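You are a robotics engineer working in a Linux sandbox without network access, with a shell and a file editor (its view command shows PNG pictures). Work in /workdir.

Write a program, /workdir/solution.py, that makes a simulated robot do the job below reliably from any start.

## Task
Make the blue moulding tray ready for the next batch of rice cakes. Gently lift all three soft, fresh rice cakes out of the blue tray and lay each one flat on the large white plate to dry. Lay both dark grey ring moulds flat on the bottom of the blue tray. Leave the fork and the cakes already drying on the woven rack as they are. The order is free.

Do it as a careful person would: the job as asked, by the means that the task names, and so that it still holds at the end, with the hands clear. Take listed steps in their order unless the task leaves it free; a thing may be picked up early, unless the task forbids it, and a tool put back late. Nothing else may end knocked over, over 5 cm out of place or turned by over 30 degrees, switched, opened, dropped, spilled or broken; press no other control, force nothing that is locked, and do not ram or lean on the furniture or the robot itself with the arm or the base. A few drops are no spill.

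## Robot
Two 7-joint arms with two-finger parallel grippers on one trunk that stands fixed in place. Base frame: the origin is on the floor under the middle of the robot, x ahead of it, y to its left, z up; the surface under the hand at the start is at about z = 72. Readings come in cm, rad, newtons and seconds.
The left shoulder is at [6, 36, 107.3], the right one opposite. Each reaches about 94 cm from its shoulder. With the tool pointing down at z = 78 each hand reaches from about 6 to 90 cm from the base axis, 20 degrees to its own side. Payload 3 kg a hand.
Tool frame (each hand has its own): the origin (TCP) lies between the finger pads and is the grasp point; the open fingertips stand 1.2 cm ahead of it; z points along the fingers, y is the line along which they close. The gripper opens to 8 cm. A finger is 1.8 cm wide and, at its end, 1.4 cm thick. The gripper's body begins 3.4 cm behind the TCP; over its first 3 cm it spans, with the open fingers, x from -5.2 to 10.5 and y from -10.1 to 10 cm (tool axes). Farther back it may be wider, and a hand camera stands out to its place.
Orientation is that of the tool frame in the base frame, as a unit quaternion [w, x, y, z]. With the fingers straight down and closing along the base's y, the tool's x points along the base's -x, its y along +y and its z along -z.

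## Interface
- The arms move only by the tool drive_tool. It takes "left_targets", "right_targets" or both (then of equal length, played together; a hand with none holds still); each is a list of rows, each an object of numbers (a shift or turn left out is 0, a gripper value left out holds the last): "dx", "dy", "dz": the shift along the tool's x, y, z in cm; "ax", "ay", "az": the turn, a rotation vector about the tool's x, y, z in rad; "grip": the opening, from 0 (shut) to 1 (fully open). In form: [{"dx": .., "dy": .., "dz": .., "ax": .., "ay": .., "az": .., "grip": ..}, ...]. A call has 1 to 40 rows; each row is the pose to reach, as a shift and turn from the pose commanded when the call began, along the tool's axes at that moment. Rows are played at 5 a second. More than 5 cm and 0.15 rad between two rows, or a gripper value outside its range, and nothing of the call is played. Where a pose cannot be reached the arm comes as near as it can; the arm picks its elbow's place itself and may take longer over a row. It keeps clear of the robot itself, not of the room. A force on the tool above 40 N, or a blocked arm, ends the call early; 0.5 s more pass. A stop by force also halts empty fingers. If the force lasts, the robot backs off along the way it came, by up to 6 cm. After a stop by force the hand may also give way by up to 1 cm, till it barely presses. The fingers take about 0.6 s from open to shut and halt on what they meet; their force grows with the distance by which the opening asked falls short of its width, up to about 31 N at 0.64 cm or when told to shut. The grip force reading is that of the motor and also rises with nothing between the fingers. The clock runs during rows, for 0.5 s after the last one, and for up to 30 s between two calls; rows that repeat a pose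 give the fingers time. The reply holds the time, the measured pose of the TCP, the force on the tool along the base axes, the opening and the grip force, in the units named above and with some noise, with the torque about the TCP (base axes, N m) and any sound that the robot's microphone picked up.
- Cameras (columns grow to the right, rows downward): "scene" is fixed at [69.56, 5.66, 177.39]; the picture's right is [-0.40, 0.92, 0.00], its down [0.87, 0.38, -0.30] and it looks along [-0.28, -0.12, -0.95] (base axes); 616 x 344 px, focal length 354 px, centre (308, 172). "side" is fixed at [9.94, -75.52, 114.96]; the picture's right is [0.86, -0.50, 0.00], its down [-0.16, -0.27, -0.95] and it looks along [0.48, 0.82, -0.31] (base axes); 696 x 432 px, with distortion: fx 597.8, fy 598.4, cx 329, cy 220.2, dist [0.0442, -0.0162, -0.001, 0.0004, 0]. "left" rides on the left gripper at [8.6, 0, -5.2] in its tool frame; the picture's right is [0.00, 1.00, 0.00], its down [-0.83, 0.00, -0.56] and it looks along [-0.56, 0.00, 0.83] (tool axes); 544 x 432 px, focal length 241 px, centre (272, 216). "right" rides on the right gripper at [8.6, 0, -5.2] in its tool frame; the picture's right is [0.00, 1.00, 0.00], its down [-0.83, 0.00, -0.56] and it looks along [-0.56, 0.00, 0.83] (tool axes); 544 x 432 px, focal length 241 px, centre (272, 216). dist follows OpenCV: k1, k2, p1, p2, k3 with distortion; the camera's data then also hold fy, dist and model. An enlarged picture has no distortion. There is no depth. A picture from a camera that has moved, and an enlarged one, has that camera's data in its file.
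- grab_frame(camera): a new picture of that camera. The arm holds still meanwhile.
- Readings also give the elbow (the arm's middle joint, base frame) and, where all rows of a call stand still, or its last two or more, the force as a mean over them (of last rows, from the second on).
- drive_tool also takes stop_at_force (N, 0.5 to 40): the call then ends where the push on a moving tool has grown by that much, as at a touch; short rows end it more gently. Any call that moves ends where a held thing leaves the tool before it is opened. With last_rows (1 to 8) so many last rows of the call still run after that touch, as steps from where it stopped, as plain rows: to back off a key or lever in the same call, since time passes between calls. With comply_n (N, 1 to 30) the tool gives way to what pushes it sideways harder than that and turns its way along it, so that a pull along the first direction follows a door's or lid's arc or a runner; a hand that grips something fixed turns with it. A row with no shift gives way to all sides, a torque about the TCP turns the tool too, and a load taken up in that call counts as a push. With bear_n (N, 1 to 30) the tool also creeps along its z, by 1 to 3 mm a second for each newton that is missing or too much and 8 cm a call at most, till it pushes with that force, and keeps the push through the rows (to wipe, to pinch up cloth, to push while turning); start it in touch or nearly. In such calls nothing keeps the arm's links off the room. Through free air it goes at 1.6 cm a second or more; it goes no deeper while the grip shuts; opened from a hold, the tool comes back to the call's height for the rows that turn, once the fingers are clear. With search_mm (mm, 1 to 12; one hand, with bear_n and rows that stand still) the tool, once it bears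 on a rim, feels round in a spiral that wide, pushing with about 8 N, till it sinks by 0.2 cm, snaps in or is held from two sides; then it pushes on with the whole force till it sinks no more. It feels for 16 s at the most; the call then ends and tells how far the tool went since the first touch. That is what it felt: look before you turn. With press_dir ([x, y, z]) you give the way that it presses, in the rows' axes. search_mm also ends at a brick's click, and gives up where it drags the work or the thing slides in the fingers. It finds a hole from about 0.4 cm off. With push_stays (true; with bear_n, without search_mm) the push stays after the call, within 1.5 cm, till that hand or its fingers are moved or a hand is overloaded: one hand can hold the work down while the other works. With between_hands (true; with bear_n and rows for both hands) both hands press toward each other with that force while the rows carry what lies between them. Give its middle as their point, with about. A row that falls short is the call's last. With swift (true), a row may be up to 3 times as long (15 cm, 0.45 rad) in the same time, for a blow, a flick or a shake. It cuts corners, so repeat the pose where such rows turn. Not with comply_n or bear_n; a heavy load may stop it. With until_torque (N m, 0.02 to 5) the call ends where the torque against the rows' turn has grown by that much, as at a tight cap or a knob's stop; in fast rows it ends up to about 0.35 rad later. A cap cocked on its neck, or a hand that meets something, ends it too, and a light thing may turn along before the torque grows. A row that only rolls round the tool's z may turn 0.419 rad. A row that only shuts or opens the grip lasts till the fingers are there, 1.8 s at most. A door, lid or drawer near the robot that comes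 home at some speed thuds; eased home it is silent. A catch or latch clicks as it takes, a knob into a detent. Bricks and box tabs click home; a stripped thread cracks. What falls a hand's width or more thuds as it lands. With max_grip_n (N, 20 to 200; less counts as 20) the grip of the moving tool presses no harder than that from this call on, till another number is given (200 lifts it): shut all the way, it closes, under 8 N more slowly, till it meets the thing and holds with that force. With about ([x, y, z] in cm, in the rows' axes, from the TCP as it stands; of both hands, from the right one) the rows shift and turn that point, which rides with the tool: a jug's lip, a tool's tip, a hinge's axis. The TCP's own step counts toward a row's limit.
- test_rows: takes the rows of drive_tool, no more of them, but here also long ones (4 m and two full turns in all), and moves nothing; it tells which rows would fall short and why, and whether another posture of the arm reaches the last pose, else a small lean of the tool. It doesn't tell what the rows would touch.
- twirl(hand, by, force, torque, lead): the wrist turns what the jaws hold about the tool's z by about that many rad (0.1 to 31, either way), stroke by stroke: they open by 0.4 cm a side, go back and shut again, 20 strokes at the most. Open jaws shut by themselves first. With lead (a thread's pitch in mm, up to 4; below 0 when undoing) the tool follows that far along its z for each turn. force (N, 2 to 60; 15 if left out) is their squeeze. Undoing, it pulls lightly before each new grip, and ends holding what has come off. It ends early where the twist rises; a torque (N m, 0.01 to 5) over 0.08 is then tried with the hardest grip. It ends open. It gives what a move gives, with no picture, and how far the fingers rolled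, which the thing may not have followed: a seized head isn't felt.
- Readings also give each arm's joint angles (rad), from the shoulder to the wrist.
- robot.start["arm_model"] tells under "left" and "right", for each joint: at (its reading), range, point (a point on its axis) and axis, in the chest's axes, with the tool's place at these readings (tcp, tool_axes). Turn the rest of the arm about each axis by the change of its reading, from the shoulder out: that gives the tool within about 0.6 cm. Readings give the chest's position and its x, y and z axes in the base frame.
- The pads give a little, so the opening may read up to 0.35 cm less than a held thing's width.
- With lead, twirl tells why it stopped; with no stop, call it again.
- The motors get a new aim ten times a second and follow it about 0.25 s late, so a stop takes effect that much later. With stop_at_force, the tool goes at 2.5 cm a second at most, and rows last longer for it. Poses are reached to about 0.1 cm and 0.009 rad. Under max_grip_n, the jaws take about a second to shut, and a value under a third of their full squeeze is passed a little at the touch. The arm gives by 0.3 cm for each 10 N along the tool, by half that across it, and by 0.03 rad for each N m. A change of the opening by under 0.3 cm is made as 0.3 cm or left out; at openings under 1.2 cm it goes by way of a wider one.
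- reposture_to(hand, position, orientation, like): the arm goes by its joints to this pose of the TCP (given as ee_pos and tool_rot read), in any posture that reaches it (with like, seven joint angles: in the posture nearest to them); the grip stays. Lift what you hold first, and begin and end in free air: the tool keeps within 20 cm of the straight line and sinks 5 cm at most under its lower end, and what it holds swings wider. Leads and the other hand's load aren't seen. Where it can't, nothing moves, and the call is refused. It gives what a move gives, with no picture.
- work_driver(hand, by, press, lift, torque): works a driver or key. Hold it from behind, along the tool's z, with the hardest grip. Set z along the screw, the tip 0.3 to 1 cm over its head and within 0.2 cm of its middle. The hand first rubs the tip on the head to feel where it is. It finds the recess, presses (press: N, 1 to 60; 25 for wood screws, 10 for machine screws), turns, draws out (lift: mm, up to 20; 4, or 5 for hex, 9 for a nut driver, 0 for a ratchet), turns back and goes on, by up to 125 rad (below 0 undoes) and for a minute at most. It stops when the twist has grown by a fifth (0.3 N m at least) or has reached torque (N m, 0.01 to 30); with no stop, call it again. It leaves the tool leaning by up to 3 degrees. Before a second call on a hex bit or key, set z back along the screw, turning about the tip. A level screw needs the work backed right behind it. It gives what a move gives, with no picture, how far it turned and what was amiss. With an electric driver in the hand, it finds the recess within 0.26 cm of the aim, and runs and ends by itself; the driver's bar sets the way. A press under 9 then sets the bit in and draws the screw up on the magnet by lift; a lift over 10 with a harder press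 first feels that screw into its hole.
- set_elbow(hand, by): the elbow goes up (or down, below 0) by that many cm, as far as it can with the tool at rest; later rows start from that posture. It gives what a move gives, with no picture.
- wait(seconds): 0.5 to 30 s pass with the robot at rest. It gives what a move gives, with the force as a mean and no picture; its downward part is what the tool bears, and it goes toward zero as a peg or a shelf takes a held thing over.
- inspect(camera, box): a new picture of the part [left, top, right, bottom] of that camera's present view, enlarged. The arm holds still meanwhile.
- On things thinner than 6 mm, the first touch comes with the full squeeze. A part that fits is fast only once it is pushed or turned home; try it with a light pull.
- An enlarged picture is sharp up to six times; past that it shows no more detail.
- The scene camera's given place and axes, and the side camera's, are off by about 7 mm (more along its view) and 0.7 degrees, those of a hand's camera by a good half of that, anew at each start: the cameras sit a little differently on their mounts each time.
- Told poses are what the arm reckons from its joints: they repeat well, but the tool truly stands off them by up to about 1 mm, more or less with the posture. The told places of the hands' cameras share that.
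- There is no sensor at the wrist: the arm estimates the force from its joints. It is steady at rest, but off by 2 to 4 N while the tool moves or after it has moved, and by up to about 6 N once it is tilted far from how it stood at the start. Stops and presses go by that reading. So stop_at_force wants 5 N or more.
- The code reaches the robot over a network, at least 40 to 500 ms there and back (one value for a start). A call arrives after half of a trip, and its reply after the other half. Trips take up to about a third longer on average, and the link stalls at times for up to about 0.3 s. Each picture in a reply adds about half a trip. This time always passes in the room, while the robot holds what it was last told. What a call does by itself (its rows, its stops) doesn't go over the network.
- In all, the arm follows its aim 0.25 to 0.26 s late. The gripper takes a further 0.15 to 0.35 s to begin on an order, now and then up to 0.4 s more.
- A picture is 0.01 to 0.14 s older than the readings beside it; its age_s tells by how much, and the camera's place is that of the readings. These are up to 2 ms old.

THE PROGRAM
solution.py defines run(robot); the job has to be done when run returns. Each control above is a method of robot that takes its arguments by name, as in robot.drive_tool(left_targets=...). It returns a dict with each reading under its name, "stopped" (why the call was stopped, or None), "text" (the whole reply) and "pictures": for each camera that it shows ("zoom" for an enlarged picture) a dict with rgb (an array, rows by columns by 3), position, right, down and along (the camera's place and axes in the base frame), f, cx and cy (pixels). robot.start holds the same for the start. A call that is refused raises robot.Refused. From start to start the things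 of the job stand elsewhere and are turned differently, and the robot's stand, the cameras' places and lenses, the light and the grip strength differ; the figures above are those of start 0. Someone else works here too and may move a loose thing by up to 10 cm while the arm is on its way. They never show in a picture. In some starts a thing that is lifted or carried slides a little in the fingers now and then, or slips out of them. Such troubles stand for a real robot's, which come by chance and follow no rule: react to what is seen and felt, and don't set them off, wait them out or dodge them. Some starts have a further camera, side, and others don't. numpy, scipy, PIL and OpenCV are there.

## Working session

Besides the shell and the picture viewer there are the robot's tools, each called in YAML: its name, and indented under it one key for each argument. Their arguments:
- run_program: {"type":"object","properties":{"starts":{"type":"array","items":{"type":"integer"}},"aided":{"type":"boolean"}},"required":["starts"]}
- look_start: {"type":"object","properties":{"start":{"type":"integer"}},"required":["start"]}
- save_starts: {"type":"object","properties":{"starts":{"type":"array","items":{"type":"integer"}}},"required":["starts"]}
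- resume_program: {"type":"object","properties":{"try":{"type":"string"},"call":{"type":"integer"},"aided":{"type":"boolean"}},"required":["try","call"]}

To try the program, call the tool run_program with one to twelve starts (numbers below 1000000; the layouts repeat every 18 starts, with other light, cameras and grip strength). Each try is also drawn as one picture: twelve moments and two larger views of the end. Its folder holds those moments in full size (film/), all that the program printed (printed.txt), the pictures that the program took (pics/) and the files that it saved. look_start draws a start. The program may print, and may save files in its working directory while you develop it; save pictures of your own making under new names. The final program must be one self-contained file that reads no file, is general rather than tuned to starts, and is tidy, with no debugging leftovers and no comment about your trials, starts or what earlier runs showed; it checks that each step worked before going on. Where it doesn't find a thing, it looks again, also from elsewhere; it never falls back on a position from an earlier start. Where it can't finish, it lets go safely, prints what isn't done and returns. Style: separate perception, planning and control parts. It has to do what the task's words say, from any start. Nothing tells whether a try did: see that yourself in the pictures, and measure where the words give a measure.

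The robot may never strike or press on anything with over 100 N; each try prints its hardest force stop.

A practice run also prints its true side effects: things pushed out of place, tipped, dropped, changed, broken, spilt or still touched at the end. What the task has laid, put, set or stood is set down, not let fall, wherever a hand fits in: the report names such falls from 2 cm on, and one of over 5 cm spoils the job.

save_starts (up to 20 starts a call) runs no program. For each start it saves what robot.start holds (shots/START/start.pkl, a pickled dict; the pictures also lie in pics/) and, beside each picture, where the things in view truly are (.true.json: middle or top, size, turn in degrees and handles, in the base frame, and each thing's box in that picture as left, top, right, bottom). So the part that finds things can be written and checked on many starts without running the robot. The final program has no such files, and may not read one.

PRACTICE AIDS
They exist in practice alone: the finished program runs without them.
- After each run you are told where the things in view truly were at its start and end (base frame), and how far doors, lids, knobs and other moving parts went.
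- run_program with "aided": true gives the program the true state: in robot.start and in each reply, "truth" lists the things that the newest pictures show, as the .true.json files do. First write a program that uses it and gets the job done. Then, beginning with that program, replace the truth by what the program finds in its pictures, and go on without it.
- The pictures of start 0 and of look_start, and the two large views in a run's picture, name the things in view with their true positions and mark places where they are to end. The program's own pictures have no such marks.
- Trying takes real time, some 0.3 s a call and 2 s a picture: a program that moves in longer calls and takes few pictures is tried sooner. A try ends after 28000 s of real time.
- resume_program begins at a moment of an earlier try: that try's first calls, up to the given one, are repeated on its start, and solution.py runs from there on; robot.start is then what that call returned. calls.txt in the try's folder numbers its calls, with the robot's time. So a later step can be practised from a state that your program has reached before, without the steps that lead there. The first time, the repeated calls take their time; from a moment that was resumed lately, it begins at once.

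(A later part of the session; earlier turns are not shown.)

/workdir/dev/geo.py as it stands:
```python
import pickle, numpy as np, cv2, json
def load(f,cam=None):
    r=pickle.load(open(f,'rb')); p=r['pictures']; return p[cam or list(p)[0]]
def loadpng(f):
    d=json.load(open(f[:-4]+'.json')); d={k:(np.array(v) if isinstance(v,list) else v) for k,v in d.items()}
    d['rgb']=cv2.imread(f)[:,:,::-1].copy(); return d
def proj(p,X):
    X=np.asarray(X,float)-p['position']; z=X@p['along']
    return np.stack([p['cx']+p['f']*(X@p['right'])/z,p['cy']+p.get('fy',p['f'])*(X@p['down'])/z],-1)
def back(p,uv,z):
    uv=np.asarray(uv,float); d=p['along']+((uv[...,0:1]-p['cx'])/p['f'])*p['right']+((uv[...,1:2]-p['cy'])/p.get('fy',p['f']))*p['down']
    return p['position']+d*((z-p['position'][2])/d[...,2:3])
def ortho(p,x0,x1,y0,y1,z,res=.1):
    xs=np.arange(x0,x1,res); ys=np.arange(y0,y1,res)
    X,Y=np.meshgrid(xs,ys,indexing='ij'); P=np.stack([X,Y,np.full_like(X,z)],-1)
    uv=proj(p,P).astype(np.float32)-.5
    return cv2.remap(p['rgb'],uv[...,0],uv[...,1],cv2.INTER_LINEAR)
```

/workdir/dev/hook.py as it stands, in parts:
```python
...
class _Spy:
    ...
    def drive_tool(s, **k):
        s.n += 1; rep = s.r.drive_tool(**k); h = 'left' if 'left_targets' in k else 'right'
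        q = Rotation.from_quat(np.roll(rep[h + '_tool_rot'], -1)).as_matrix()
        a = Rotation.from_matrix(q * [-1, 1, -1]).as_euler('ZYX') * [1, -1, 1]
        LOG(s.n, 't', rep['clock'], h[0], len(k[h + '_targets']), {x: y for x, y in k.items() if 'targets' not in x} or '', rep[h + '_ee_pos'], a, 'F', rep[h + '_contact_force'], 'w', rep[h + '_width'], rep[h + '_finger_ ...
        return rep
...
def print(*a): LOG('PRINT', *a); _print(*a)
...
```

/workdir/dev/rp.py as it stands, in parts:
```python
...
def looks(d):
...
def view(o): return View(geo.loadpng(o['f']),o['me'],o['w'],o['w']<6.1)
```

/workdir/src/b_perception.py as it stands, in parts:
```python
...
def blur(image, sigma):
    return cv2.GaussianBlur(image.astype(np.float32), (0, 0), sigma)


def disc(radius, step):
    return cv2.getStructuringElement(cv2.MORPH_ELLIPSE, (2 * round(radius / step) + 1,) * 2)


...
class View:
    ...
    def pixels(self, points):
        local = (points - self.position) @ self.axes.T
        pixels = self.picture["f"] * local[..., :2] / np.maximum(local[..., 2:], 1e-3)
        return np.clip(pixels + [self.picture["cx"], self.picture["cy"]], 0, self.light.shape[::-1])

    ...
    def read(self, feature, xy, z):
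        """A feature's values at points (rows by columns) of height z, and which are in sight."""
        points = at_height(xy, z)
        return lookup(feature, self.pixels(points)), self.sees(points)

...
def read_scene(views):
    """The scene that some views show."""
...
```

View /tmp/o.png

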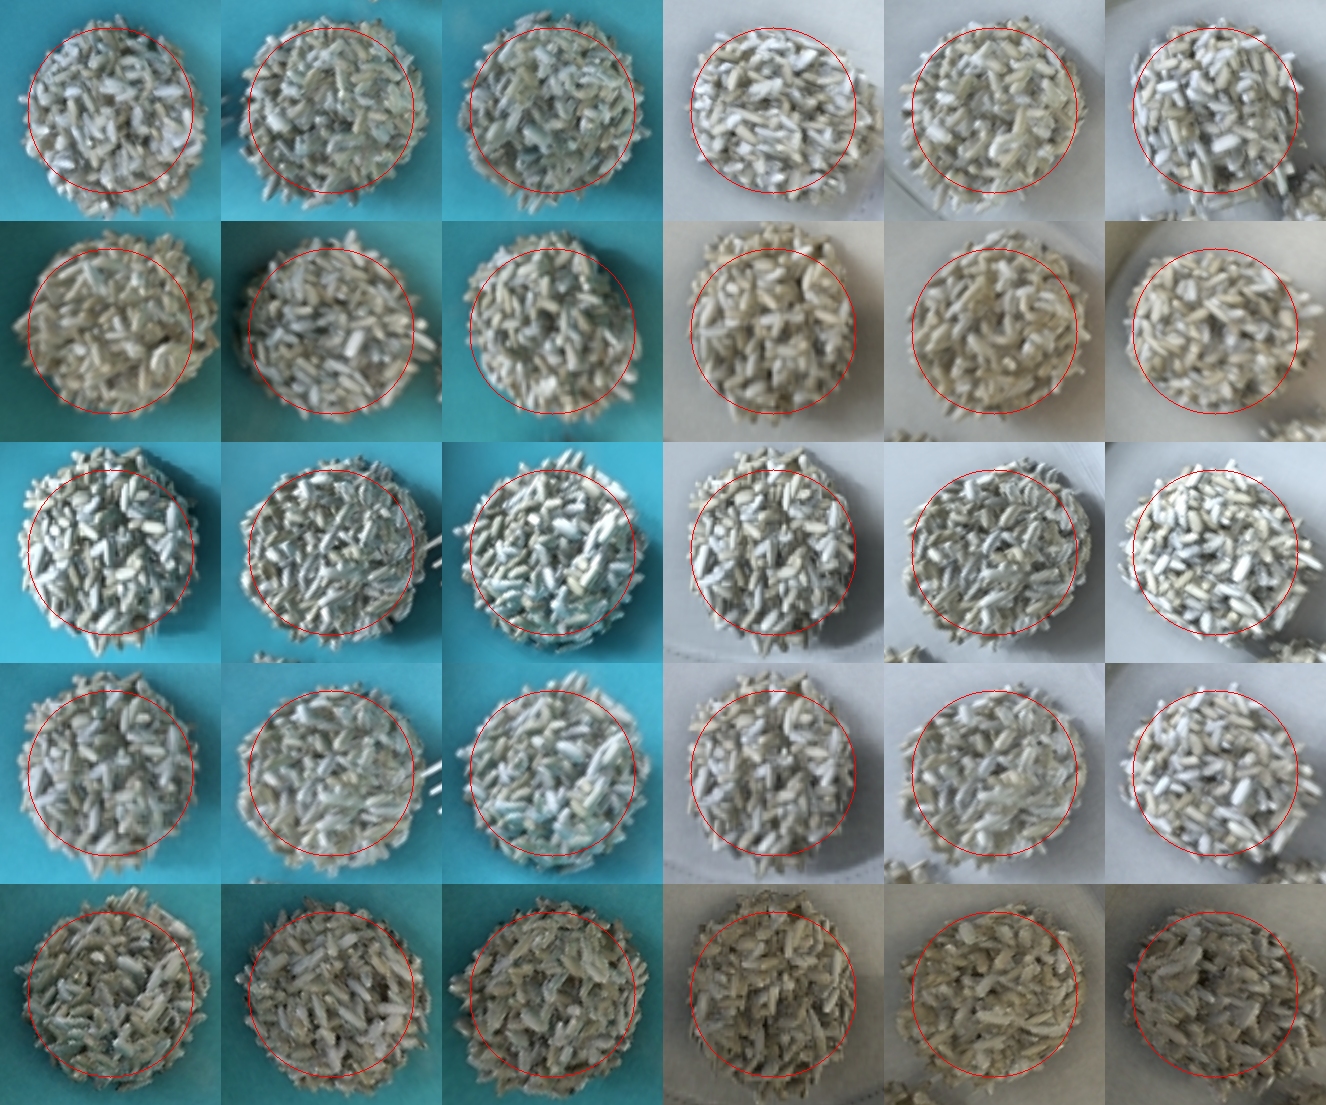

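```bash
cd /workdir && python3 dev/tr.py 016 54 130 240 | cut -c1-170 | grep -v "tray_stays"; echo; python3 dev/tr.py 016 58 0 300 | cut -c1-150 | grep -v "scene\|NCC"; tail -5 runs/016_start58/log.txt | cut -c1-250
```

```text
130 LOOK fr[63.4, -2.3, 79.5]
130 grain 0.0734
130    plate_stays (np.True_
130  observe plate [] 0
133 down [63.07, -2.2, 74.51] [-1.05  0.01  0.  ] F [0.8, 0.3, 0.9] w 4.0 0.1   
138 LOOK fr[63.2, -2.2, 73.3]
138  observe plate [( rice , plate , [62.89 -8.12] , 0.94), ( rice , plate , [68.44 -5.81] , 0.92), ( rice , plate , [63.1 -1.95] , 0.77)] 0
142 scene ric/pl[62.79 -8.25]0.85 ric/pl[68.39 -5.9 ]0.79 ric/pl[63.08 -2.26]0.71
145  observe rack [( ring , rack , [69.14 18.64] , 1.0)] 16447
149 down [69.13, 18.64, 73.23] [ 0. -0.  0.] F [0.3, 0.4, 0.8] w 7.39 0.2 stopped in row 12 (le STOP
153 PRINT FAULT ring mould 1.0 [39.01 -2.74 80.78]
157 LOOK ri[38.9, -2.7, 72.9]
160 PRINT Looking again: the ring mould slipped out of the hand.
164 scene ric/pl[62.81 -2.03]0.98 ric/pl[68.18 -5.64]0.92 ric/pl[62.57 -8.2 ]0.85 rin/tr[38.71 -2.55]1.0
166  observe rack [( ring , rack , [57.91 18.11] , 0.98)] 13836
169  observe rack [( ring , rack , [57.67 18.11] , 1.0)] 13836
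173 down [57.29, 18.17, 73.5] [ 3.13 -0.7   0.  ] F [1.1, 2.0, 1.4] w 7.3 0.1 stopped in row 15 STOP
177 PRINT FAULT ring mould 0.93 [39.16  9.91 80.74]
181 LOOK ri[39.8, 10.1, 72.9]
184 PRINT Looking again: the ring mould slipped out of the hand.
189 scene ric/pl[62.74 -2.03]1.0 ric/pl[68.25 -5.65]0.94 ric/pl[62.57 -8.19]0.94 rin/tr[38.75 -2.56]1.0 rin/tr[39.65 10.43]1.0
192  observe tray [( ring , tray , [39.11 -2.69] , 1.0), ( ring , tray , [40.13 10.53] , 1.0)] 510
196 down [39.16, -2.66, 73.55] [ 0. -0.  0.] F [0.6, 0.2, 0.7] w 7.39 0.0 stopped in row 12 (ri STOP
201 LOOK ri[33.7, -8.1, 80.0]
201  observe tray [] 510
204 down [33.76, -7.9, 73.7] [ 1.35  0.   -0.01] F [1.5, -0.3, 0.3] w 5.89 16.2 stopped in row  STOP
209 LOOK ri[33.7, -8.1, 72.9]
209  observe tray [( ring , tray , [33.78 -7.83] , 1.0), ( ring , tray , [39.97 10.47] , 0.96)] 536
213 scene ric/pl[62.98 -8.11]0.9 ric/pl[68.53 -5.48]0.81 ric/pl[63.09 -1.89]0.69 rin/tr[39.96 10.49]1.0 rin/tr[33.69 -7.97]0.98
216  observe tray [( ring , tray , [39.85 10.19] , 1.0)] 454
220 down [39.87, 10.16, 73.65] [0.   0.   0.02] F [0.0, 0.7, 0.6] w 7.55 0.0 stopped in row 12  STOP
225 LOOK ri[38.7, 9.8, 79.9]
225  observe tray [] 439
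228 down [38.8, 9.72, 73.8] [ 0.   -0.    0.02] F [-0.3, 0.7, -0.1] w 5.89 16.6 stopped in row  STOP
233 LOOK ri[38.7, 9.7, 72.9]
233  observe tray [( ring , tray , [38.76 9.77] , 1.0)] 453
237 scene ric/pl[68.24 -5.63]0.92 ric/pl[62.75 -8.09]0.88 ric/pl[62.79 -2.09]0.88 rin/tr[38.58 9.97]1.0 rin/tr[33.52 -8.03]1.0
238 PRINT Done: the cakes lie on the plate and the rings in the tray.

3 LOOK fr[38.3, -3.2, 73.0] di[76.9, -5.1, 73.4] fr[44.4, -5.2, 73.0] fr[43.7, 5.1, 73.0] ri[59.6, 18.1, 72.6] bl[38.9, 2.0, 72.3] ri[77.4, 18.0, 72.6
7 LOOK fo[35.1, 8.0, 72.9]
7  observe tray [( rice , tray , [43.49 4.96] , 1.0), ( rice , tray , [44.52 -5.41] , 1.0), ( rice , tray , [38.34 -3.21] , 0.71)] 483
11 down [43.55, 4.96, 73.52] [0.46 0.01 0.  ] F [-1.2, 0.0, 0.2] w 6.4 0.1 stopped in row 13 (r STOP
16 LOOK fr[43.7, 5.1, 74.0]
18 LOOK fr[43.7, 5.0, 74.7]
18 grain 0.1334
19 PRINT FAULT rice cake 0.58 [62.92  1.03 80.76]
23 LOOK fr[63.0, 1.5, 72.7]
23 grain 0.041
23    plate_stays (np.True_
23  observe plate [] 0
26 down [76.87, -1.64, 74.53] [ 1.5 -0.   0. ] F [0.1, -0.1, 0.4] w 3.93 0.1   
31  observe plate [] 0
31 PRINT Looking again: the rice cake is not where it was laid.
51  observe tray [( rice , tray , [38.3 -3.13] , 0.98), ( rice , tray , [44.39 -5.17] , 0.98)] 448
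55 down [38.39, -3.11, 73.55] [2.1 0.  0. ] F [-0.7, -1.2, 0.0] w 6.4 0.5 stopped in row 12 (ri STOP
59 LOOK fr[38.3, -3.2, 74.0]
61 LOOK fr[38.3, -3.2, 74.7]
61 grain 0.1596
62 PRINT FAULT rice cake 0.44 [55.18 -2.44 80.82]
66 LOOK fr[55.3, -2.4, 72.7]
66 grain 0.0307
66    plate_stays (np.True_
66  observe plate [] 0
69 down [76.82, -1.62, 74.51] [ 1.5 -0.   0. ] F [0.4, -1.6, -0.1] w 3.92 0.0   
74  observe plate [] 0
74 PRINT Looking again: the rice cake is not where it was laid.
95  observe rack [( rice , rack , [54.8 -2.34] , 0.81)] 20775
95 PRINT Looking again: the rice cake is not where it was.
117  observe rack [( rice , rack , [54.82 -2.33] , 0.81)] 20639
117 PRINT Looking again: the rice cake is not where it was.
139  observe rack [( rice , rack , [54.76 -2.33] , 0.81), ( rice , rack , [62.1 1.69] , 0.62)] 20614
143 down [62.15, 1.72, 73.23] [ 2.7 -0.  -0. ] F [0.6, -0.5, 1.7] w 6.4 0.1 stopped in row 12 ( STOP
147 LOOK fr[63.0, 1.5, 73.5]
149 LOOK fr[63.0, 1.5, 74.1]
149 grain 0.0951
151 LOOK fr[69.5, -0.6, 79.8]
151 grain 0.1274
153 LOOK fr[70.9, -1.7, 79.8]
153 grain 0.1412
155 LOOK fr[71.6, -2.1, 79.7]
155 grain 0.1499
157 grain 0.1386
159 LOOK fr[73.4, -3.8, 79.7]
159 grain 0.1604
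161 grain 0.1578
164 down [62.15, 1.72, 73.22] [2.7 0.  0. ] F [1.4, 0.3, 1.3] w 4.12 0.2 stopped in row 14 (rig STOP
168 PRINT Looking again: the rice cake could not be brought to the plate.
171 LOOK fr[62.9, 1.6, 72.7]
177 LOOK fo[35.1, 8.1, 72.9]
190  observe rack [( rice , rack , [54.82 -2.32] , 0.79), ( rice , rack , [61.84 1.7 ] , 0.6)] 22105
194 down [61.86, 1.69, 73.21] [ 2.85 -0.   -0.  ] F [0.7, -0.1, 1.9] w 6.4 0.0 stopped in row 1 STOP
198 LOOK fr[63.0, 1.5, 73.3]
200 LOOK fr[63.0, 1.5, 73.8]
200 grain 0.0768
201 down [61.87, 1.64, 74.03] [ 2.85 -0.   -0.  ] F [0.6, -0.6, 1.4] w 4.09 0.5 stopped in row  STOP
205 PRINT Looking again: the rice cake did not come up with the hand.
227  observe tray [( rice , tray , [44.32 -5.2 ] , 1.0)] 539
231 down [44.28, -5.07, 73.6] [ 2.55 -0.1   0.  ] F [-0.5, -0.5, 1.1] w 6.4 0.1 stopped in row  STOP
235 LOOK fr[44.4, -5.2, 73.9]
237 LOOK fr[44.4, -5.2, 74.4]
237 grain 0.1288
239 LOOK fr[77.8, -7.5, 79.7]
239 grain 0.0898
241 grain 0.0923
243 grain 0.0888
245 grain 0.0871
247 LOOK fr[78.0, -7.1, 79.8]
247 grain 0.0988
249 grain 0.088
252 down [44.3, -5.15, 73.61] [ 2.55 -0.1   0.  ] F [0.7, -0.4, 1.7] w 4.14 0.2 stopped in row  STOP
256 PRINT Looking again: the rice cake could not be brought to the plate.
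259 LOOK fr[44.4, -5.3, 73.0]
265 LOOK fo[35.1, 8.1, 72.9]
277  observe tray [( rice , tray , [44.5 -5.44] , 0.98)] 468
281 down [44.67, -5.6, 78.03] [-0.59  0.09 -0.  ] F [0.3, -0.5, 1.5] w 6.4 0.1  ['right hand ou 
285 PRINT Stopped: row 1 steps farther than a row can; nothing moved.
286 PRINT Not done: a rice cake does not lie well in the plate; a rice cake does not lie well in the plate; a rice cake does not lie well in the plate
284 t 617.2 r 4  [44.71, -5.53, 80.82] [-0.59  0.08 -0.01] F [1.0, 0.9, -1.6] w 6.4 0.0  
285 t 618.2 r 1  [44.72, -5.53, 80.81] [-0.59  0.08 -0.01] F [1.1, 0.8, -1.5] w 8.0 0.1  
PRINT Stopped: row 1 steps farther than a row can; nothing moved.
286 t 621.8 r 15  [44.95, -45.04, 105.1] [-0.    0.01 -0.  ] F [1.6, 0.0, -0.7] w 8.0 0.0  
PRINT Not done: a rice cake does not lie well in the plate; a rice cake does not lie well in the plate; a rice cake does not lie well in the plate; a ring mould does not lie well in the tray; a ring mould does not lie well in the tray.
```

```bash
cd /workdir && grep "^1\(4[89]\|5[0-9]\) t\|^28[0-6] t\|^27[3-9] t\|^23[89] t\|^240 t" runs/016_start58/log.txt | cut -c1-420; grep -A1 "^14[9] LOOK\|^151 LOOK" runs/016_start58/log.txt | grep plan_set | cut -c1-200; grep plan_set runs/016_start58/log.txt | sed -n 14,26p | cut -c1-160; tail -8 runs/016_start58/calls.txt
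```

```text
148 t 326.9 r 5  [62.11, 1.69, 75.06] [ 2.7 -0.  -0. ] F [-1.1, 0.1, -1.6] w 4.12 0.2  
150 t 330.4 r 19  [68.82, 0.07, 80.88] [2.15 0.01 0.  ] F [-0.5, -0.5, -0.6] w 4.12 0.2  ['right hand out of reach, approached as far as the arm can: row 11 (row 11: joint 1, 2 at its end (1 is at the shoulder); short by 0.5 cm and 0.035 rad)']
152 t 332.3 r 11  [70.26, -1.08, 80.89] [2.18 0.   0.  ] F [0.5, 0.3, -0.8] w 4.12 0.5  ['right hand out of reach, approached as far as the arm can: row 3 (row 3: joint 1, 2 at its end (1 is at the shoulder); short by 0.6 cm and 0.017 rad)']
154 t 334.3 r 14  [70.84, -1.51, 80.81] [ 2.25 -0.01 -0.01] F [-1.6, 0.2, -0.4] w 4.12 0.4  ['right hand out of reach, approached as far as the arm can: row 3 (row 3: joint 1, 2 at its end (1 is at the shoulder); short by 0.8 cm and 0.07 rad)']
156 t 336.3 r 18  [71.17, -1.78, 80.85] [ 2.3 -0.  -0. ] F [0.1, -0.6, -0.8] w 4.12 0.2  ['right hand out of reach, approached as far as the arm can: row 3 (row 3: joint 1, 2 at its end (1 is at the shoulder); short by 0.6 cm and 0.087 rad)']
158 t 338.3 r 9  [72.64, -3.25, 80.84] [ 2.23 -0.01 -0.  ] F [0.8, 1.3, -0.7] w 4.12 0.1  ['right hand out of reach, approached as far as the arm can: row 3 (row 3: joint 1 at its end (1 is at the shoulder); short by 0.4 cm and 0.017 rad)']
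238 t 521.6 r 27  [77.6, -7.45, 80.75] [ 2.83 -0.1   0.  ] F [0.3, 0.7, 0.4] w 4.14 0.2  ['right hand out of reach, approached as far as the arm can: row 25 (row 25: joint 1, 2 at its end (1 is at the shoulder); short by 1.4 cm and 0.017 rad)']
240 t 523.6 r 11  [77.81, -7.43, 80.82] [ 2.89 -0.1  -0.01] F [0.7, 0.4, 0.5] w 4.14 0.3  ['right hand out of reach, approached as far as the arm can: row 3 (row 3: joint 1, 2 at its end (1 is at the shoulder); short by 0.6 cm and 0.087 rad)']
273 t 588.4 l 9  [53.47, -4.93, 103.56] [ 0.   -0.45  0.  ] F [-0.3, -1.4, -1.8] w 8.0 0.1  
275 t 602.4 l 16  [45.2, 45.08, 104.92] [-0. -0. -0.] F [-2.0, -2.4, -0.2] w 8.0 0.0  
276 t 606.4 r 15  [44.43, -5.51, 80.73] [-0.6  0.1  0. ] F [1.3, -0.3, -0.2] w 8.0 0.0  
278 t 607.8 r 1  [44.39, -5.48, 80.74] [-0.6   0.11 -0.  ] F [0.7, 1.1, 0.5] w 6.4 0.0  
279 t 609.2 r 4  [44.41, -5.38, 80.71] [-0.6   0.11 -0.  ] F [1.2, -0.9, 0.3] w 6.4 0.1  
280 t 611.2 r 15 {'stop_at_force': 10} [44.57, -5.53, 78.75] [-0.59  0.09 -0.  ] F [1.0, 0.0, 0.1] w 6.4 0.1  ['right hand out of reach, approached as far as the arm can: row 7 (row 7: joint 1, 7 at its end (1 is at the shoulder); short by 0.7 cm and 0.017 rad)']
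281 t 613.4 r 40 {'stop_at_force': 5} [44.67, -5.6, 78.03] [-0.59  0.09 -0.  ] F [0.3, -0.5, 1.5] w 6.4 0.1  ['right hand out of reach, approached as far as the arm can: row 8 (row 8: joint 1, 7 at its end (1 is at the shoulder); short by 0.3 cm and 0.017 rad)']
283 t 615.9 r 9  [44.75, -5.56, 80.53] [-0.59  0.08 -0.01] F [1.0, -0.1, -1.1] w 6.4 0.1  
284 t 617.2 r 4  [44.71, -5.53, 80.82] [-0.59  0.08 -0.01] F [1.0, 0.9, -1.6] w 6.4 0.0  
285 t 618.2 r 1  [44.72, -5.53, 80.81] [-0.59  0.08 -0.01] F [1.1, 0.8, -1.5] w 8.0 0.1  
286 t 621.8 r 15  [44.95, -45.04, 105.1] [-0.    0.01 -0.  ] F [1.6, 0.0, -0.7] w 8.0 0.0  
   plan_set_down Pose(position=array([76.82, -1.64, 74.5 ]), angles=array([ 1.5, -0. ,  0. ])) cpu 0.5
   plan_set_down Pose(position=array([76.82, -1.64, 74.5 ]), angles=array([ 1.5, -0. ,  0. ])) cpu 0.5
   plan_set_down Pose(position=array([76.82, -1.64, 74.5 ]), angles=array([ 1.5, -0. ,  0. ])) cpu 0.5
   plan_set_down Pose(position=array([76.84, -1.63, 74.5 ]), angles=array([ 1.5, -0. ,  0. ])) cpu 0.6
   plan_set_down Pose(position=array([76.84, -1.63, 74.5 ]), angles=array([ 1.5, -0. ,  0. ])) cpu 0.6
   plan_set_down Pose(position=array([76.84, -1.63, 74.5 ]), angles=array([ 1.5, -0. ,  0. ])) cpu 0.6
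   plan_set_down Pose(position=array([76.84, -1.63, 74.5 ]), angles=array([ 1.5, -0. ,  0. ])) cpu 0.6
   plan_set_down Pose(position=array([79.46, -7.94, 74.5 ]), angles=array([ 2.4, -0. ,  0. ])) cpu 0.6
   plan_set_down Pose(position=array([80.41, -5.33, 74.58]), angles=array([ 3.15, -0.1 ,  0.  ])) cpu 0.6
   plan_set_down Pose(position=array([79.93, -3.53, 74.58]), angles=array([ 3.6, -0.1,  0. ])) cpu 0.7
   plan_set_down Pose(position=array([78.69, -8.53, 74.5 ]), angles=array([ 1.95, -0.  ,  0.  ])) cpu 0.7
   plan_set_down Pose(position=array([80.31, -5.21, 74.65]), angles=array([ 2.7, -0.2,  0. ])) cpu 0.6
   plan_set_down Pose(position=array([76.87, -9.02, 74.5 ]), angles=array([ 1.5, -0. ,  0. ])) cpu 0.7
278 607.8 s drive_tool
279 609.2 s drive_tool
280 611.2 s drive_tool
281 613.4 s drive_tool
282 615.9 s drive_tool
283 617.2 s drive_tool
284 618.2 s drive_tool
285 621.8 s drive_tool
```

```bash
cd /workdir && grep -c "out of reach" runs/01[0126]_start*/log.txt | grep -v ":0"; python3 - <<'E'
import pickle,numpy as np
np.set_printoptions(precision=2,suppress=True,linewidth=200)
s=pickle.load(open('shots/0/start.pkl','rb'))
m=s['arm_model']['right']
print(m.keys() if hasattr(m,'keys') else m)
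for j in m['joints']: print(j)
for i in range(0,18,2):
    s=pickle.load(open(f'shots/{i}/start.pkl','rb')); print(np.array(s['left_joint angles']),np.array(s['right_joint angles']),s['right_elbow'])
E
sed -i "s/'w', rep\[h + '_width'\], rep\[h + '_finger_force'\],/'w', rep[h + '_width'], rep[h + '_finger_force'], 'J', np.array(rep[h + '_joint angles']),/" dev/hook.py; python3 dev/tr.py 016 56 0 506 | grep -v "NCC\|tray_stays\|scene" | cut -c1-130
```

```text
runs/016_start58/log.txt:14
dict_keys(['at', 'range', 'point', 'axis', 'slides', 'tcp', 'tool_axes'])
3 LOOK fr[34.6, -6.7, 73.1] di[77.3, -8.7, 73.5] fr[28.6, -4.7, 73.0] fr[29.4, -15.1, 73.2] ri[59.0, 13.2, 72.6] bl[34.2, -11.9, 7
7 LOOK fo[38.1, -17.8, 73.1]
7  observe tray [( rice , tray , [ 29.69 -14.8 ] , 0.98), ( rice , tray , [28.57 -4.48] , 0.81), ( rice , tray , [34.9 -6.38] , 0.
11 down [29.74, -14.78, 73.72] [ 0.45  0.   -0.01] F [1.1, -0.6, 1.1] w 6.38 0.0 stopped in row STOP
16 LOOK fr[29.3, -15.0, 74.1]
18 LOOK fr[29.3, -15.0, 74.8]
18 grain 0.1823
20 LOOK fr[77.9, -5.4, 79.9]
20 grain 0.0896
20    plate_stays (np.True_
20  observe plate [] 0
23 down [78.06, -4.92, 74.52] [ 1.2 -0.  -0. ] F [1.0, -1.6, -0.7] w 3.95 0.7   
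28 LOOK fr[77.9, -5.3, 73.6]
28  observe plate [( rice , plate , [77.9 -5.05] , 1.0)] 0
34  observe tray [( rice , tray , [28.53 -4.69] , 1.0), ( rice , tray , [34.69 -6.72] , 0.98)] 765
38 down [34.69, -6.72, 73.67] [-1.05 -0.    0.  ] F [1.0, -0.6, -0.5] w 6.38 0.0 stopped in row STOP
43 LOOK fr[34.6, -6.7, 74.2]
45 LOOK fr[34.7, -6.6, 74.8]
45 grain 0.1009
46 PRINT FAULT rice cake 0.35 [50.3  -8.23 80.78]
50 LOOK fr[49.0, -8.5, 72.7]
50 grain 0.0161
50    plate_stays (np.True_
50  observe plate [( rice , plate , [78.05 -5.01] , 1.0)] 0
53 down [79.75, -11.11, 74.43] [-0.75  0.    0.  ] F [1.6, -0.1, 1.1] w 3.91 0.0   
58  observe plate [( rice , plate , [78.01 -5.02] , 1.0)] 0
58 PRINT Looking again: the rice cake is not where it was laid.
68 LOOK fo[38.1, -17.8, 73.1]
78  observe tray [( rice , tray , [28.56 -4.66] , 1.0)] 531
82 down [28.55, -4.64, 73.74] [-0.6 -0.1 -0. ] F [2.0, -0.1, 1.6] w 6.38 0.1 stopped in row 11  STOP
88 grain 0.0877
89 down [28.52, -4.66, 73.97] [-0.6 -0.1 -0. ] F [0.8, 0.7, -0.6] w 4.07 0.0   
93 PRINT Looking again: the rice cake did not come up with the hand.
113  observe tray [( rice , tray , [28.66 -4.69] , 0.96)] 569
117 down [28.65, -4.69, 73.75] [-0.15  0.    0.02] F [1.4, -0.6, 1.3] w 6.38 0.0 stopped in row STOP
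121 LOOK fr[28.5, -4.7, 73.4]
123 grain 0.0401
124 down [28.67, -4.69, 74.07] [-0.15  0.    0.02] F [1.4, -0.9, 1.6] w 4.1 0.7   
128 PRINT Looking again: the rice cake did not come up with the hand.
148  observe tray [( rice , tray , [28.49 -4.78] , 0.96)] 709
152 down [28.49, -4.82, 73.62] [ 0.6   0.   -0.01] F [0.9, -0.1, 0.2] w 6.38 0.1 stopped in row STOP
156 LOOK fr[28.5, -4.8, 73.8]
158 LOOK fr[28.5, -4.9, 74.4]
158 grain 0.1633
159 PRINT FAULT rice cake 0.85 [ 71.29 -10.69  80.66]
163 LOOK fr[71.4, -11.0, 73.5]
163 grain 0.0145
166 PRINT Looking again: the rice cake slipped out of the hand.
186  observe rack [] 24773
186 PRINT Looking again: the rice cake is not where it was.
206  observe rack [] 24239
206 PRINT Looking again: the rice cake is not where it was.
226  observe rack [] 24666
226 PRINT Looking again: the rice cake is not where it was.
246  observe rack [] 24429
246 PRINT Looking again: the rice cake is not where it was.
265  observe rack [( ring , rack , [59.27 13.17] , 1.0), ( ring , rack , [72.37 13.38] , 1.0)] 24616
269 down [59.28, 13.19, 73.23] [0. 0. 0.] F [-0.6, 0.4, 2.1] w 7.41 0.1 stopped in row 12 (left STOP
274 LOOK ri[29.0, -16.9, 80.0]
274  observe tray [] 642
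277 down [29.25, -16.86, 73.9] [ 0.    0.   -0.01] F [-0.3, 1.2, 0.6] w 5.81 22.0 stopped in ro STOP
282 LOOK ri[29.0, -16.9, 73.1]
282  observe tray [( ring , tray , [ 29.37 -16.87] , 1.0)] 642
302  observe rack [( ring , rack , [71.89 13.22] , 1.0)] 25224
306 down [71.93, 13.23, 73.48] [-1.21  0.   -0.  ] F [-1.8, 1.8, 1.1] w 7.41 0.1 stopped in row STOP
310 PRINT FAULT ring mould 0.51 [52.71  5.43 80.81]
314 LOOK ri[52.6, 5.8, 72.6]
317 PRINT Looking again: the ring mould slipped out of the hand.
338  observe rack [( ring , rack , [52.37 5.54] , 1.0)] 24532
342 down [52.37, 5.55, 73.22] [-2.4  0.  -0. ] F [-2.9, 1.2, 1.4] w 7.41 0.1 stopped in row 12  STOP
346 PRINT FAULT ring mould 0.49 [43.47  1.9  80.78]
350 LOOK ri[42.2, 0.7, 72.9]
353 PRINT Looking again: the ring mould slipped out of the hand.
374  observe tray [( ring , tray , [42.24 0.96] , 1.0)] 591
377 down [42.36, 0.93, 78.43] [ 1.35  0.01 -0.01] F [1.2, -1.8, 1.9] w 7.41 0.8 stopped in row  STOP
378 down [42.29, 0.94, 78.47] [ 1.35  0.   -0.  ] F [0.1, -0.1, 0.6] w 7.37 0.1 stopped in row  STOP
379 down [42.32, 0.94, 78.47] [ 1.35  0.   -0.  ] F [0.3, -0.5, 1.2] w 7.37 0.0 stopped in row  STOP
383 PRINT Looking again: the hand met something on its way down.
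403  observe tray [( ring , tray , [42.54 0.81] , 1.0)] 572
406 down [42.62, 0.83, 78.38] [-0.    0.01  0.01] F [0.7, 0.6, 1.0] w 7.41 0.0 stopped in row 9 STOP
407 down [42.61, 0.81, 78.38] [-0.    0.01  0.01] F [1.7, 0.3, 0.5] w 7.37 0.1 stopped in row 4 STOP
408 down [42.61, 0.84, 78.4] [-0.    0.01  0.  ] F [1.0, -1.1, 1.0] w 7.37 0.0 stopped in row 4 STOP
412 PRINT Looking again: the hand met something on its way down.
432  observe tray [( ring , tray , [42.61 0.72] , 1.0)] 473
435 down [42.7, 0.76, 78.36] [-0.44 -0.    0.01] F [0.8, -0.6, 0.8] w 7.37 0.1 stopped in row 9 STOP
436 down [42.69, 0.74, 78.39] [-0.45  0.    0.01] F [1.4, -0.5, -1.0] w 7.37 0.1 stopped in row STOP
437 down [42.69, 0.74, 78.41] [-0.45  0.    0.  ] F [2.3, -0.4, -1.5] w 7.37 0.0 stopped in row STOP
441 PRINT Looking again: the hand met something on its way down.
461  observe tray [( ring , tray , [42.65 1.01] , 1.0)] 578
464 down [42.64, 1.02, 78.41] [ 0.45  0.   -0.  ] F [0.7, -0.6, 1.4] w 7.41 0.1 stopped in row  STOP
465 down [42.63, 1.02, 78.4] [0.45 0.   0.  ] F [0.8, -0.8, 1.0] w 7.37 0.0 stopped in row 4 (r STOP
466 down [42.63, 1.04, 78.39] [0.45 0.   0.  ] F [0.6, -1.2, 1.5] w 7.37 0.0 stopped in row 4 ( STOP
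470 PRINT Looking again: the hand met something on its way down.
487 PRINT Looking again: no way to take a ring mould.
506 PRINT Not done: a rice cake does not lie well in the plate; a rice cake does not lie well in the plate; a ring mould does not Traceback (most recent call last):
  File "<stdin>", line 6, in <module>
KeyError: 'joints'
```

```bash
cd /workdir && awk '/^164 LOOK/,/^170 /' runs/016_start54/log.txt | grep "plan_\|^16. t" | cut -c1-170; cat > /tmp/t.py <<'E'
exec(open('dev/rp.py').read())
import cv2
ims=[]
for d,ns in (('016_start54',(162,164)),('016_start54',(140,142)),):
    vs=[view(o) for o in looks('runs/'+d) if o['n'] in ns]
    sc=read_scene(vs); c=sc.clutter['rack']
    for v in vs:
        im=v.picture['rgb'].copy(); 
        for p in v.pixels(c-[0,0,0.8]): im[int(min(p[1],431)),int(min(p[0],543))]=(255,0,0)
        ims.append(im)
out=np.vstack([np.hstack(ims[:2]),np.hstack(ims[2:])])
cv2.imwrite('/tmp/o.png',cv2.resize(out[...,::-1],None,fx=1.2,fy=1.2))
E
python3 /tmp/t.py
```

```text
   plan_set_down Pose(position=array([38.56,  7.24, 73.75]), angles=array([ 0., -0.,  0.])) cpu 0.1
   plan_grasp (Pose(position=array([57.65, 18.36, 73.22]), angles=array([ 0., -0.,  0.])), np.float64(15.9)) cpu 0.1
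165 t 325.4 l 12  [57.61, 18.46, 80.87] [ 0. -0.  0.] F [-1.1, -0.7, 0.4] w 8.0 0.1  
   plan_grasp (Pose(position=array([57.65, 18.12, 73.5 ]), angles=array([-3.15, -0.5 ,  0.  ])), np.float64(13.73041819343278)) cpu 0.1
167 t 331.0 l 22  [57.69, 18.2, 80.79] [-2.23 -0.36 -0.  ] F [-0.5, 1.8, -0.7] w 8.0 0.1  
168 t 333.6 l 10  [57.61, 18.08, 80.76] [ 3.13 -0.5   0.  ] F [0.9, 1.7, 0.1] w 8.0 0.0  
   plan_grasp (Pose(position=array([57.31, 18.12, 73.87]), angles=array([-3.15, -0.7 ,  0.  ])), np.float64(15.700000000000001)) cpu 0.1
```

View /tmp/o.png

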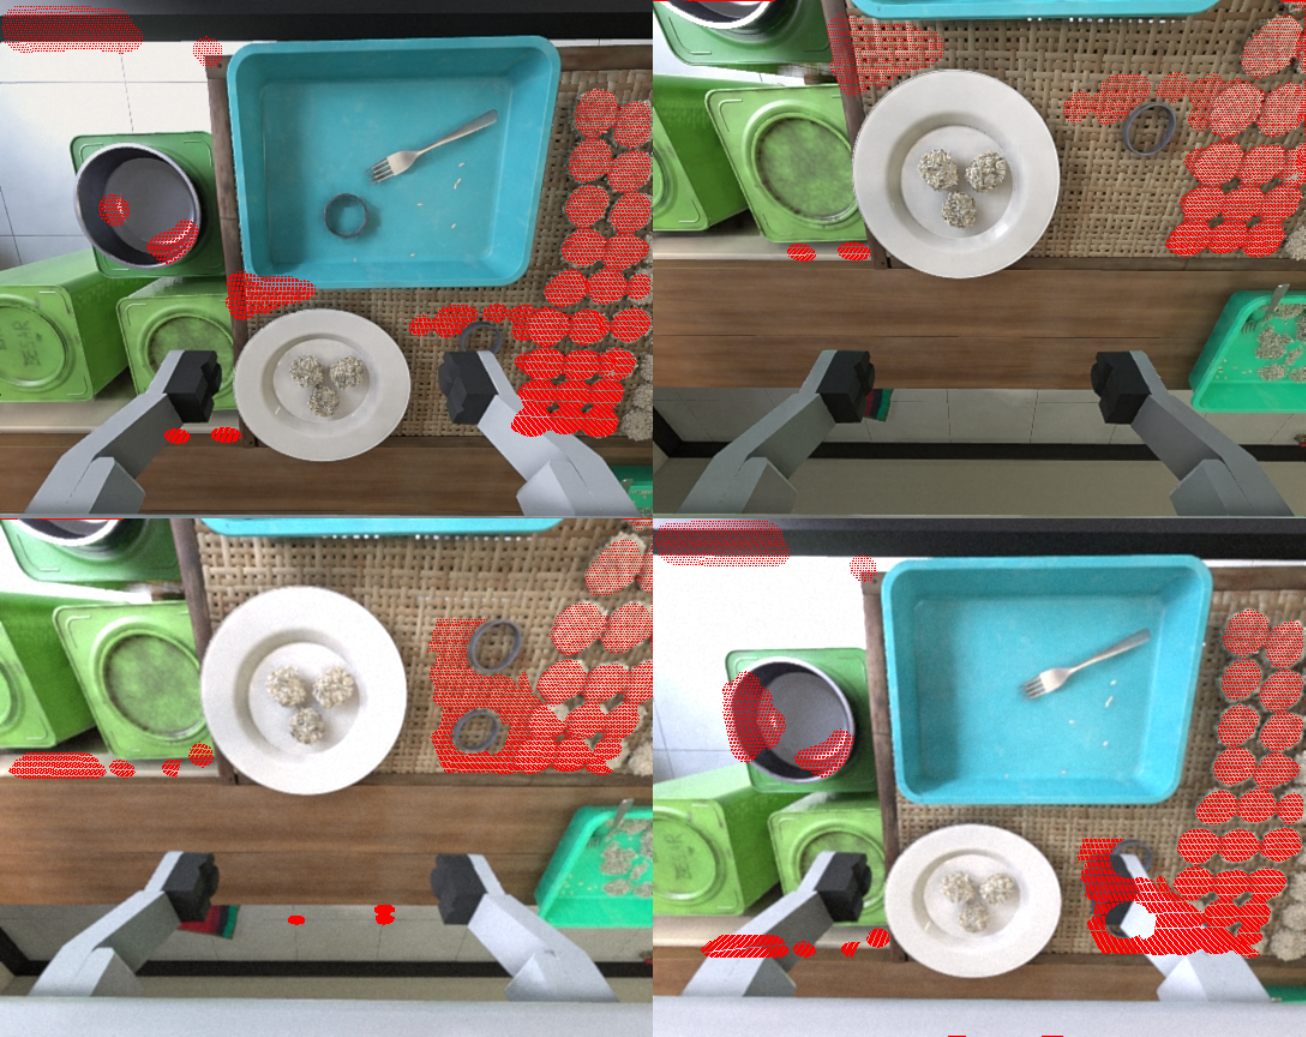

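```bash
cd /workdir && cat > /tmp/t.py <<'E'
exec(open('dev/rp.py').read())
import cv2
rows=[]
def norm(a,lo,hi): return cv2.cvtColor((np.clip((a-lo)/(hi-lo),0,1)*255).astype(np.uint8),cv2.COLOR_GRAY2RGB)
step=0.15
for d,n in (('016_start54',140),('016_start54',164),('016_start57',88),('016_start58',33),('016_start56',60),('011_start46',3)):
    v=[view(o) for o in looks('runs/'+d) if o['n']==n][0]
    xs=np.arange(44,82,step); ys=np.arange(-20,40,step)
    xy=np.stack(np.meshgrid(xs,ys,indexing='ij'),-1)
    rgb,seen=v.read(v.picture['rgb'],xy,72.6)
    L=v.read(v.light,xy,72.6)[0]; cool=v.read(v.cool,xy,72.6)[0]
    gx,gy=np.gradient(blur(L,0.8))
    z=gx+1j*gy; m=np.abs(z)+1e-6
    z4=(z/m)**4*m**2
    s=0.8/step
    coh=np.hypot(blur(z4.real,s),blur(z4.imag,s))/blur(m**2,s)
    holes=blur(blur(L,0.6/step)-cv2.erode(blur(L,0.8),disc(0.8,step)),0.3/step)
    er=blur(cv2.erode(blur(L,0.8),disc(0.8,step)),2); er-=np.median(er)
    c=blur(cool,0.4/step); c-=np.percentile(c,35)
    rows.append(np.hstack([rgb,norm(1-coh,0.3,1),norm(er,-0.3,0.8),norm(c,-0.1,0.3)]))
cv2.imwrite('/tmp/o.png',np.vstack(rows)[...,::-1])
E
python3 /tmp/t.py
```

```text
(no output)
```

View /tmp/o.png

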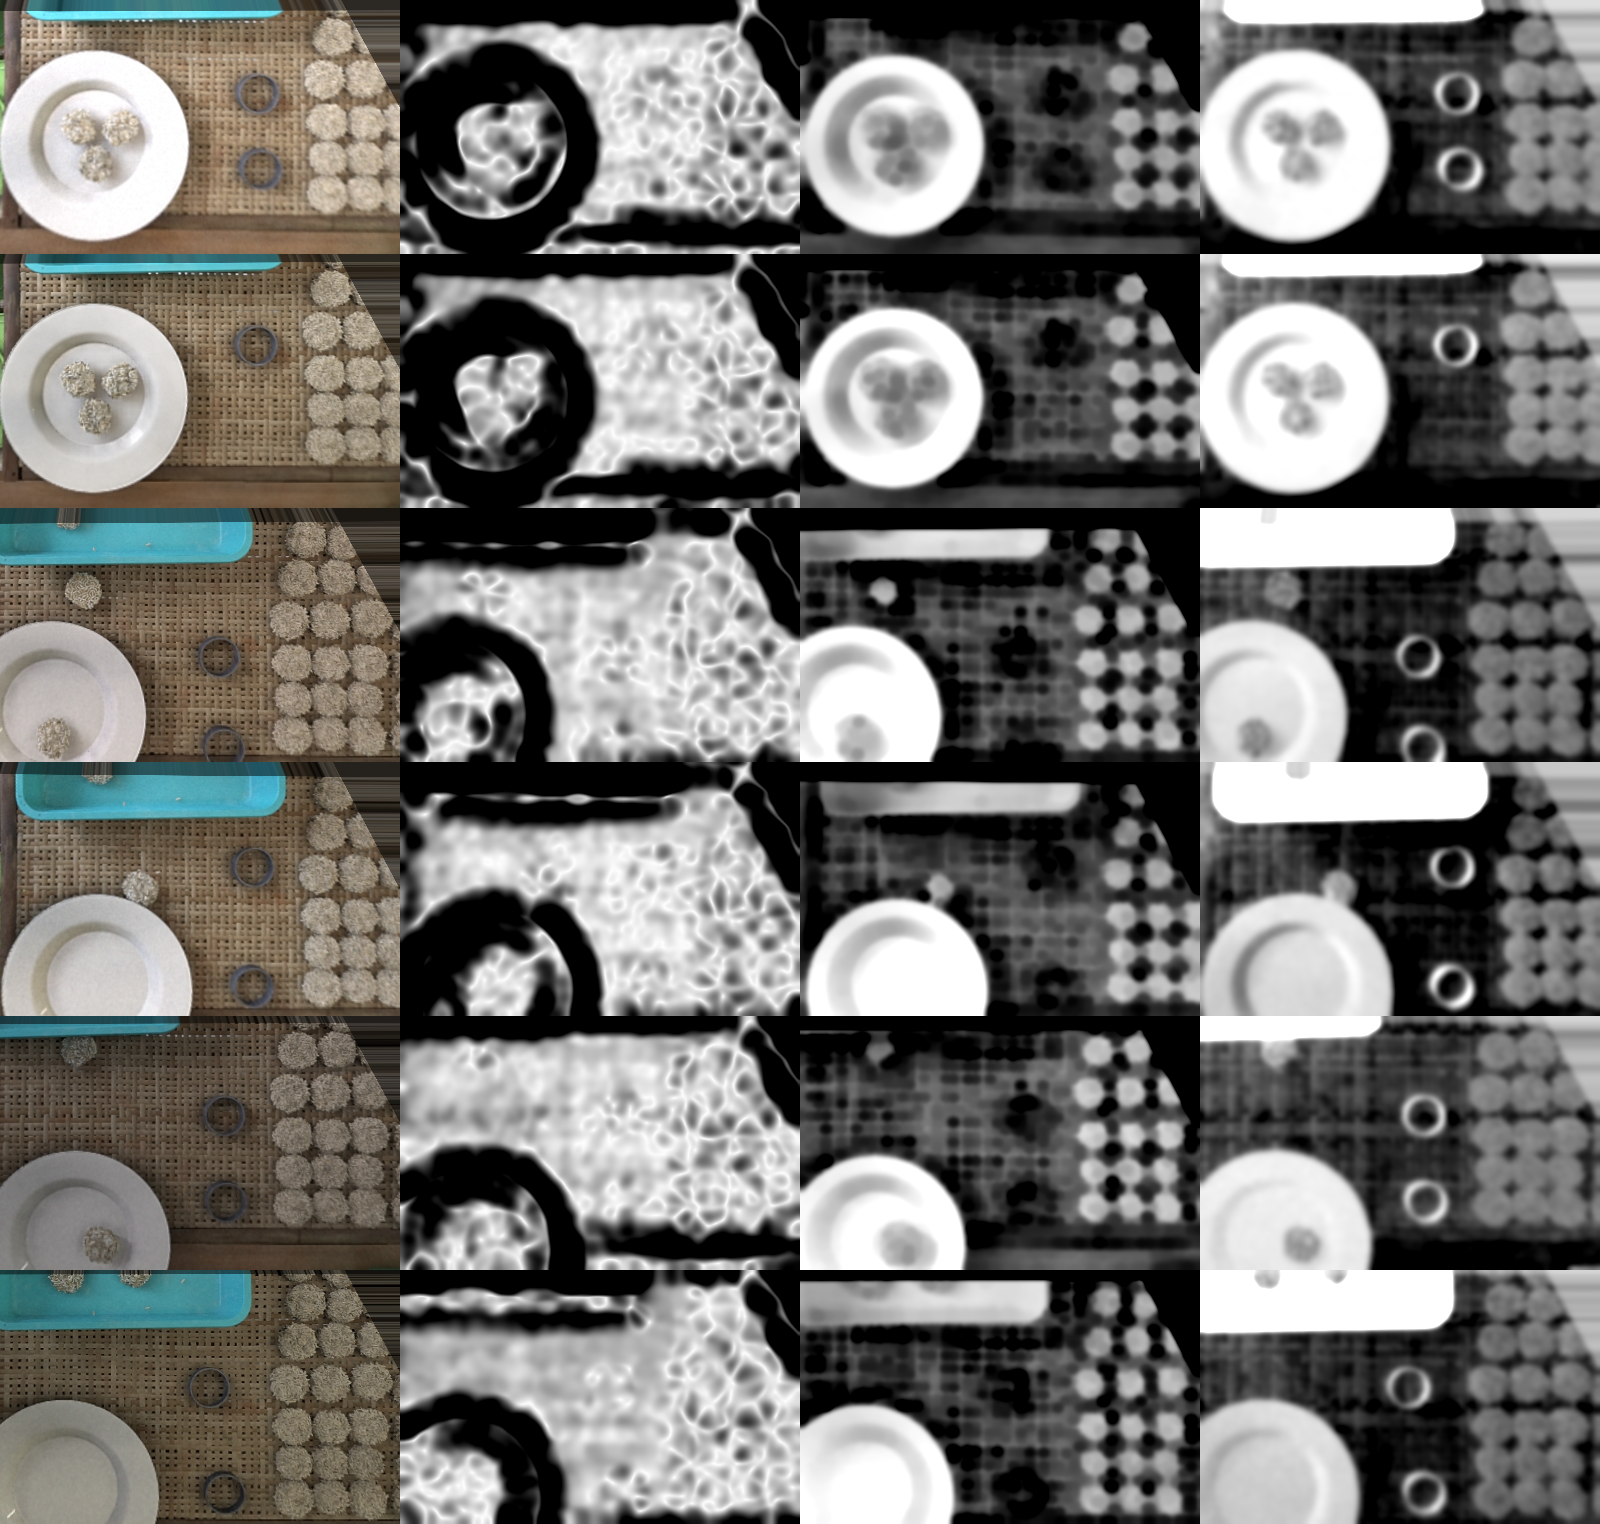

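```bash
cd /workdir && cat > dev/dry.py <<'E'
"""true places of the drying cakes for each layout"""
import json,glob,numpy as np,pickle
per={}
for s in range(18):
    pts={}
    for f in glob.glob(f'/workdir/shots/{s}/pics/*.true.json')+glob.glob(f'/workdir/shots/{s}/*.true.json'):
        j=json.load(open(f)); j=j if isinstance(j,list) else j.get('things',j)
        for t in j:
            if 'drying' in t['name']: pts[tuple(t['centre'][:2])]=t.get('turn',t.get('turn_deg'))
    per[s]=np.array(list(pts)) if pts else np.zeros((0,2))
    print(s,len(pts),per[s].min(0),per[s].max(0))
pickle.dump(per,open('/workdir/dev/dry.pkl','wb'))
E
python3 dev/dry.py
```

```text
0 9 [43.5 28.1] [62.1 41. ]
1 9 [55.6 18.1] [72.7 29.2]
2 8 [55.6 23.1] [72.7 29.2]
3 9 [42.6 23.1] [60.7 35.9]
4 9 [42.6 28.1] [60.7 40.9]
5 9 [36.9 23.1] [60.7 31.1]
6 9 [62.  18.6] [72.7 29.6]
7 9 [37.6 18.1] [62.  30.9]
8 9 [49.2 23.1] [72.7 30.1]
9 9 [43.4 28.1] [55.7 41.4]
10 9 [42.6 23.1] [60.7 35.9]
11 9 [55.6 28.1] [72.7 39.7]
12 8 [43.5 23.1] [62.  35.2]
13 9 [48.5 23.1] [67.  35.9]
14 9 [43.5 23.1] [62.1 35.2]
15 9 [48.5 28.1] [67.1 40.2]
16 9 [49.4 18.1] [67.4 30.2]
17 9 [55.6 23.1] [72.7 34.2]
```

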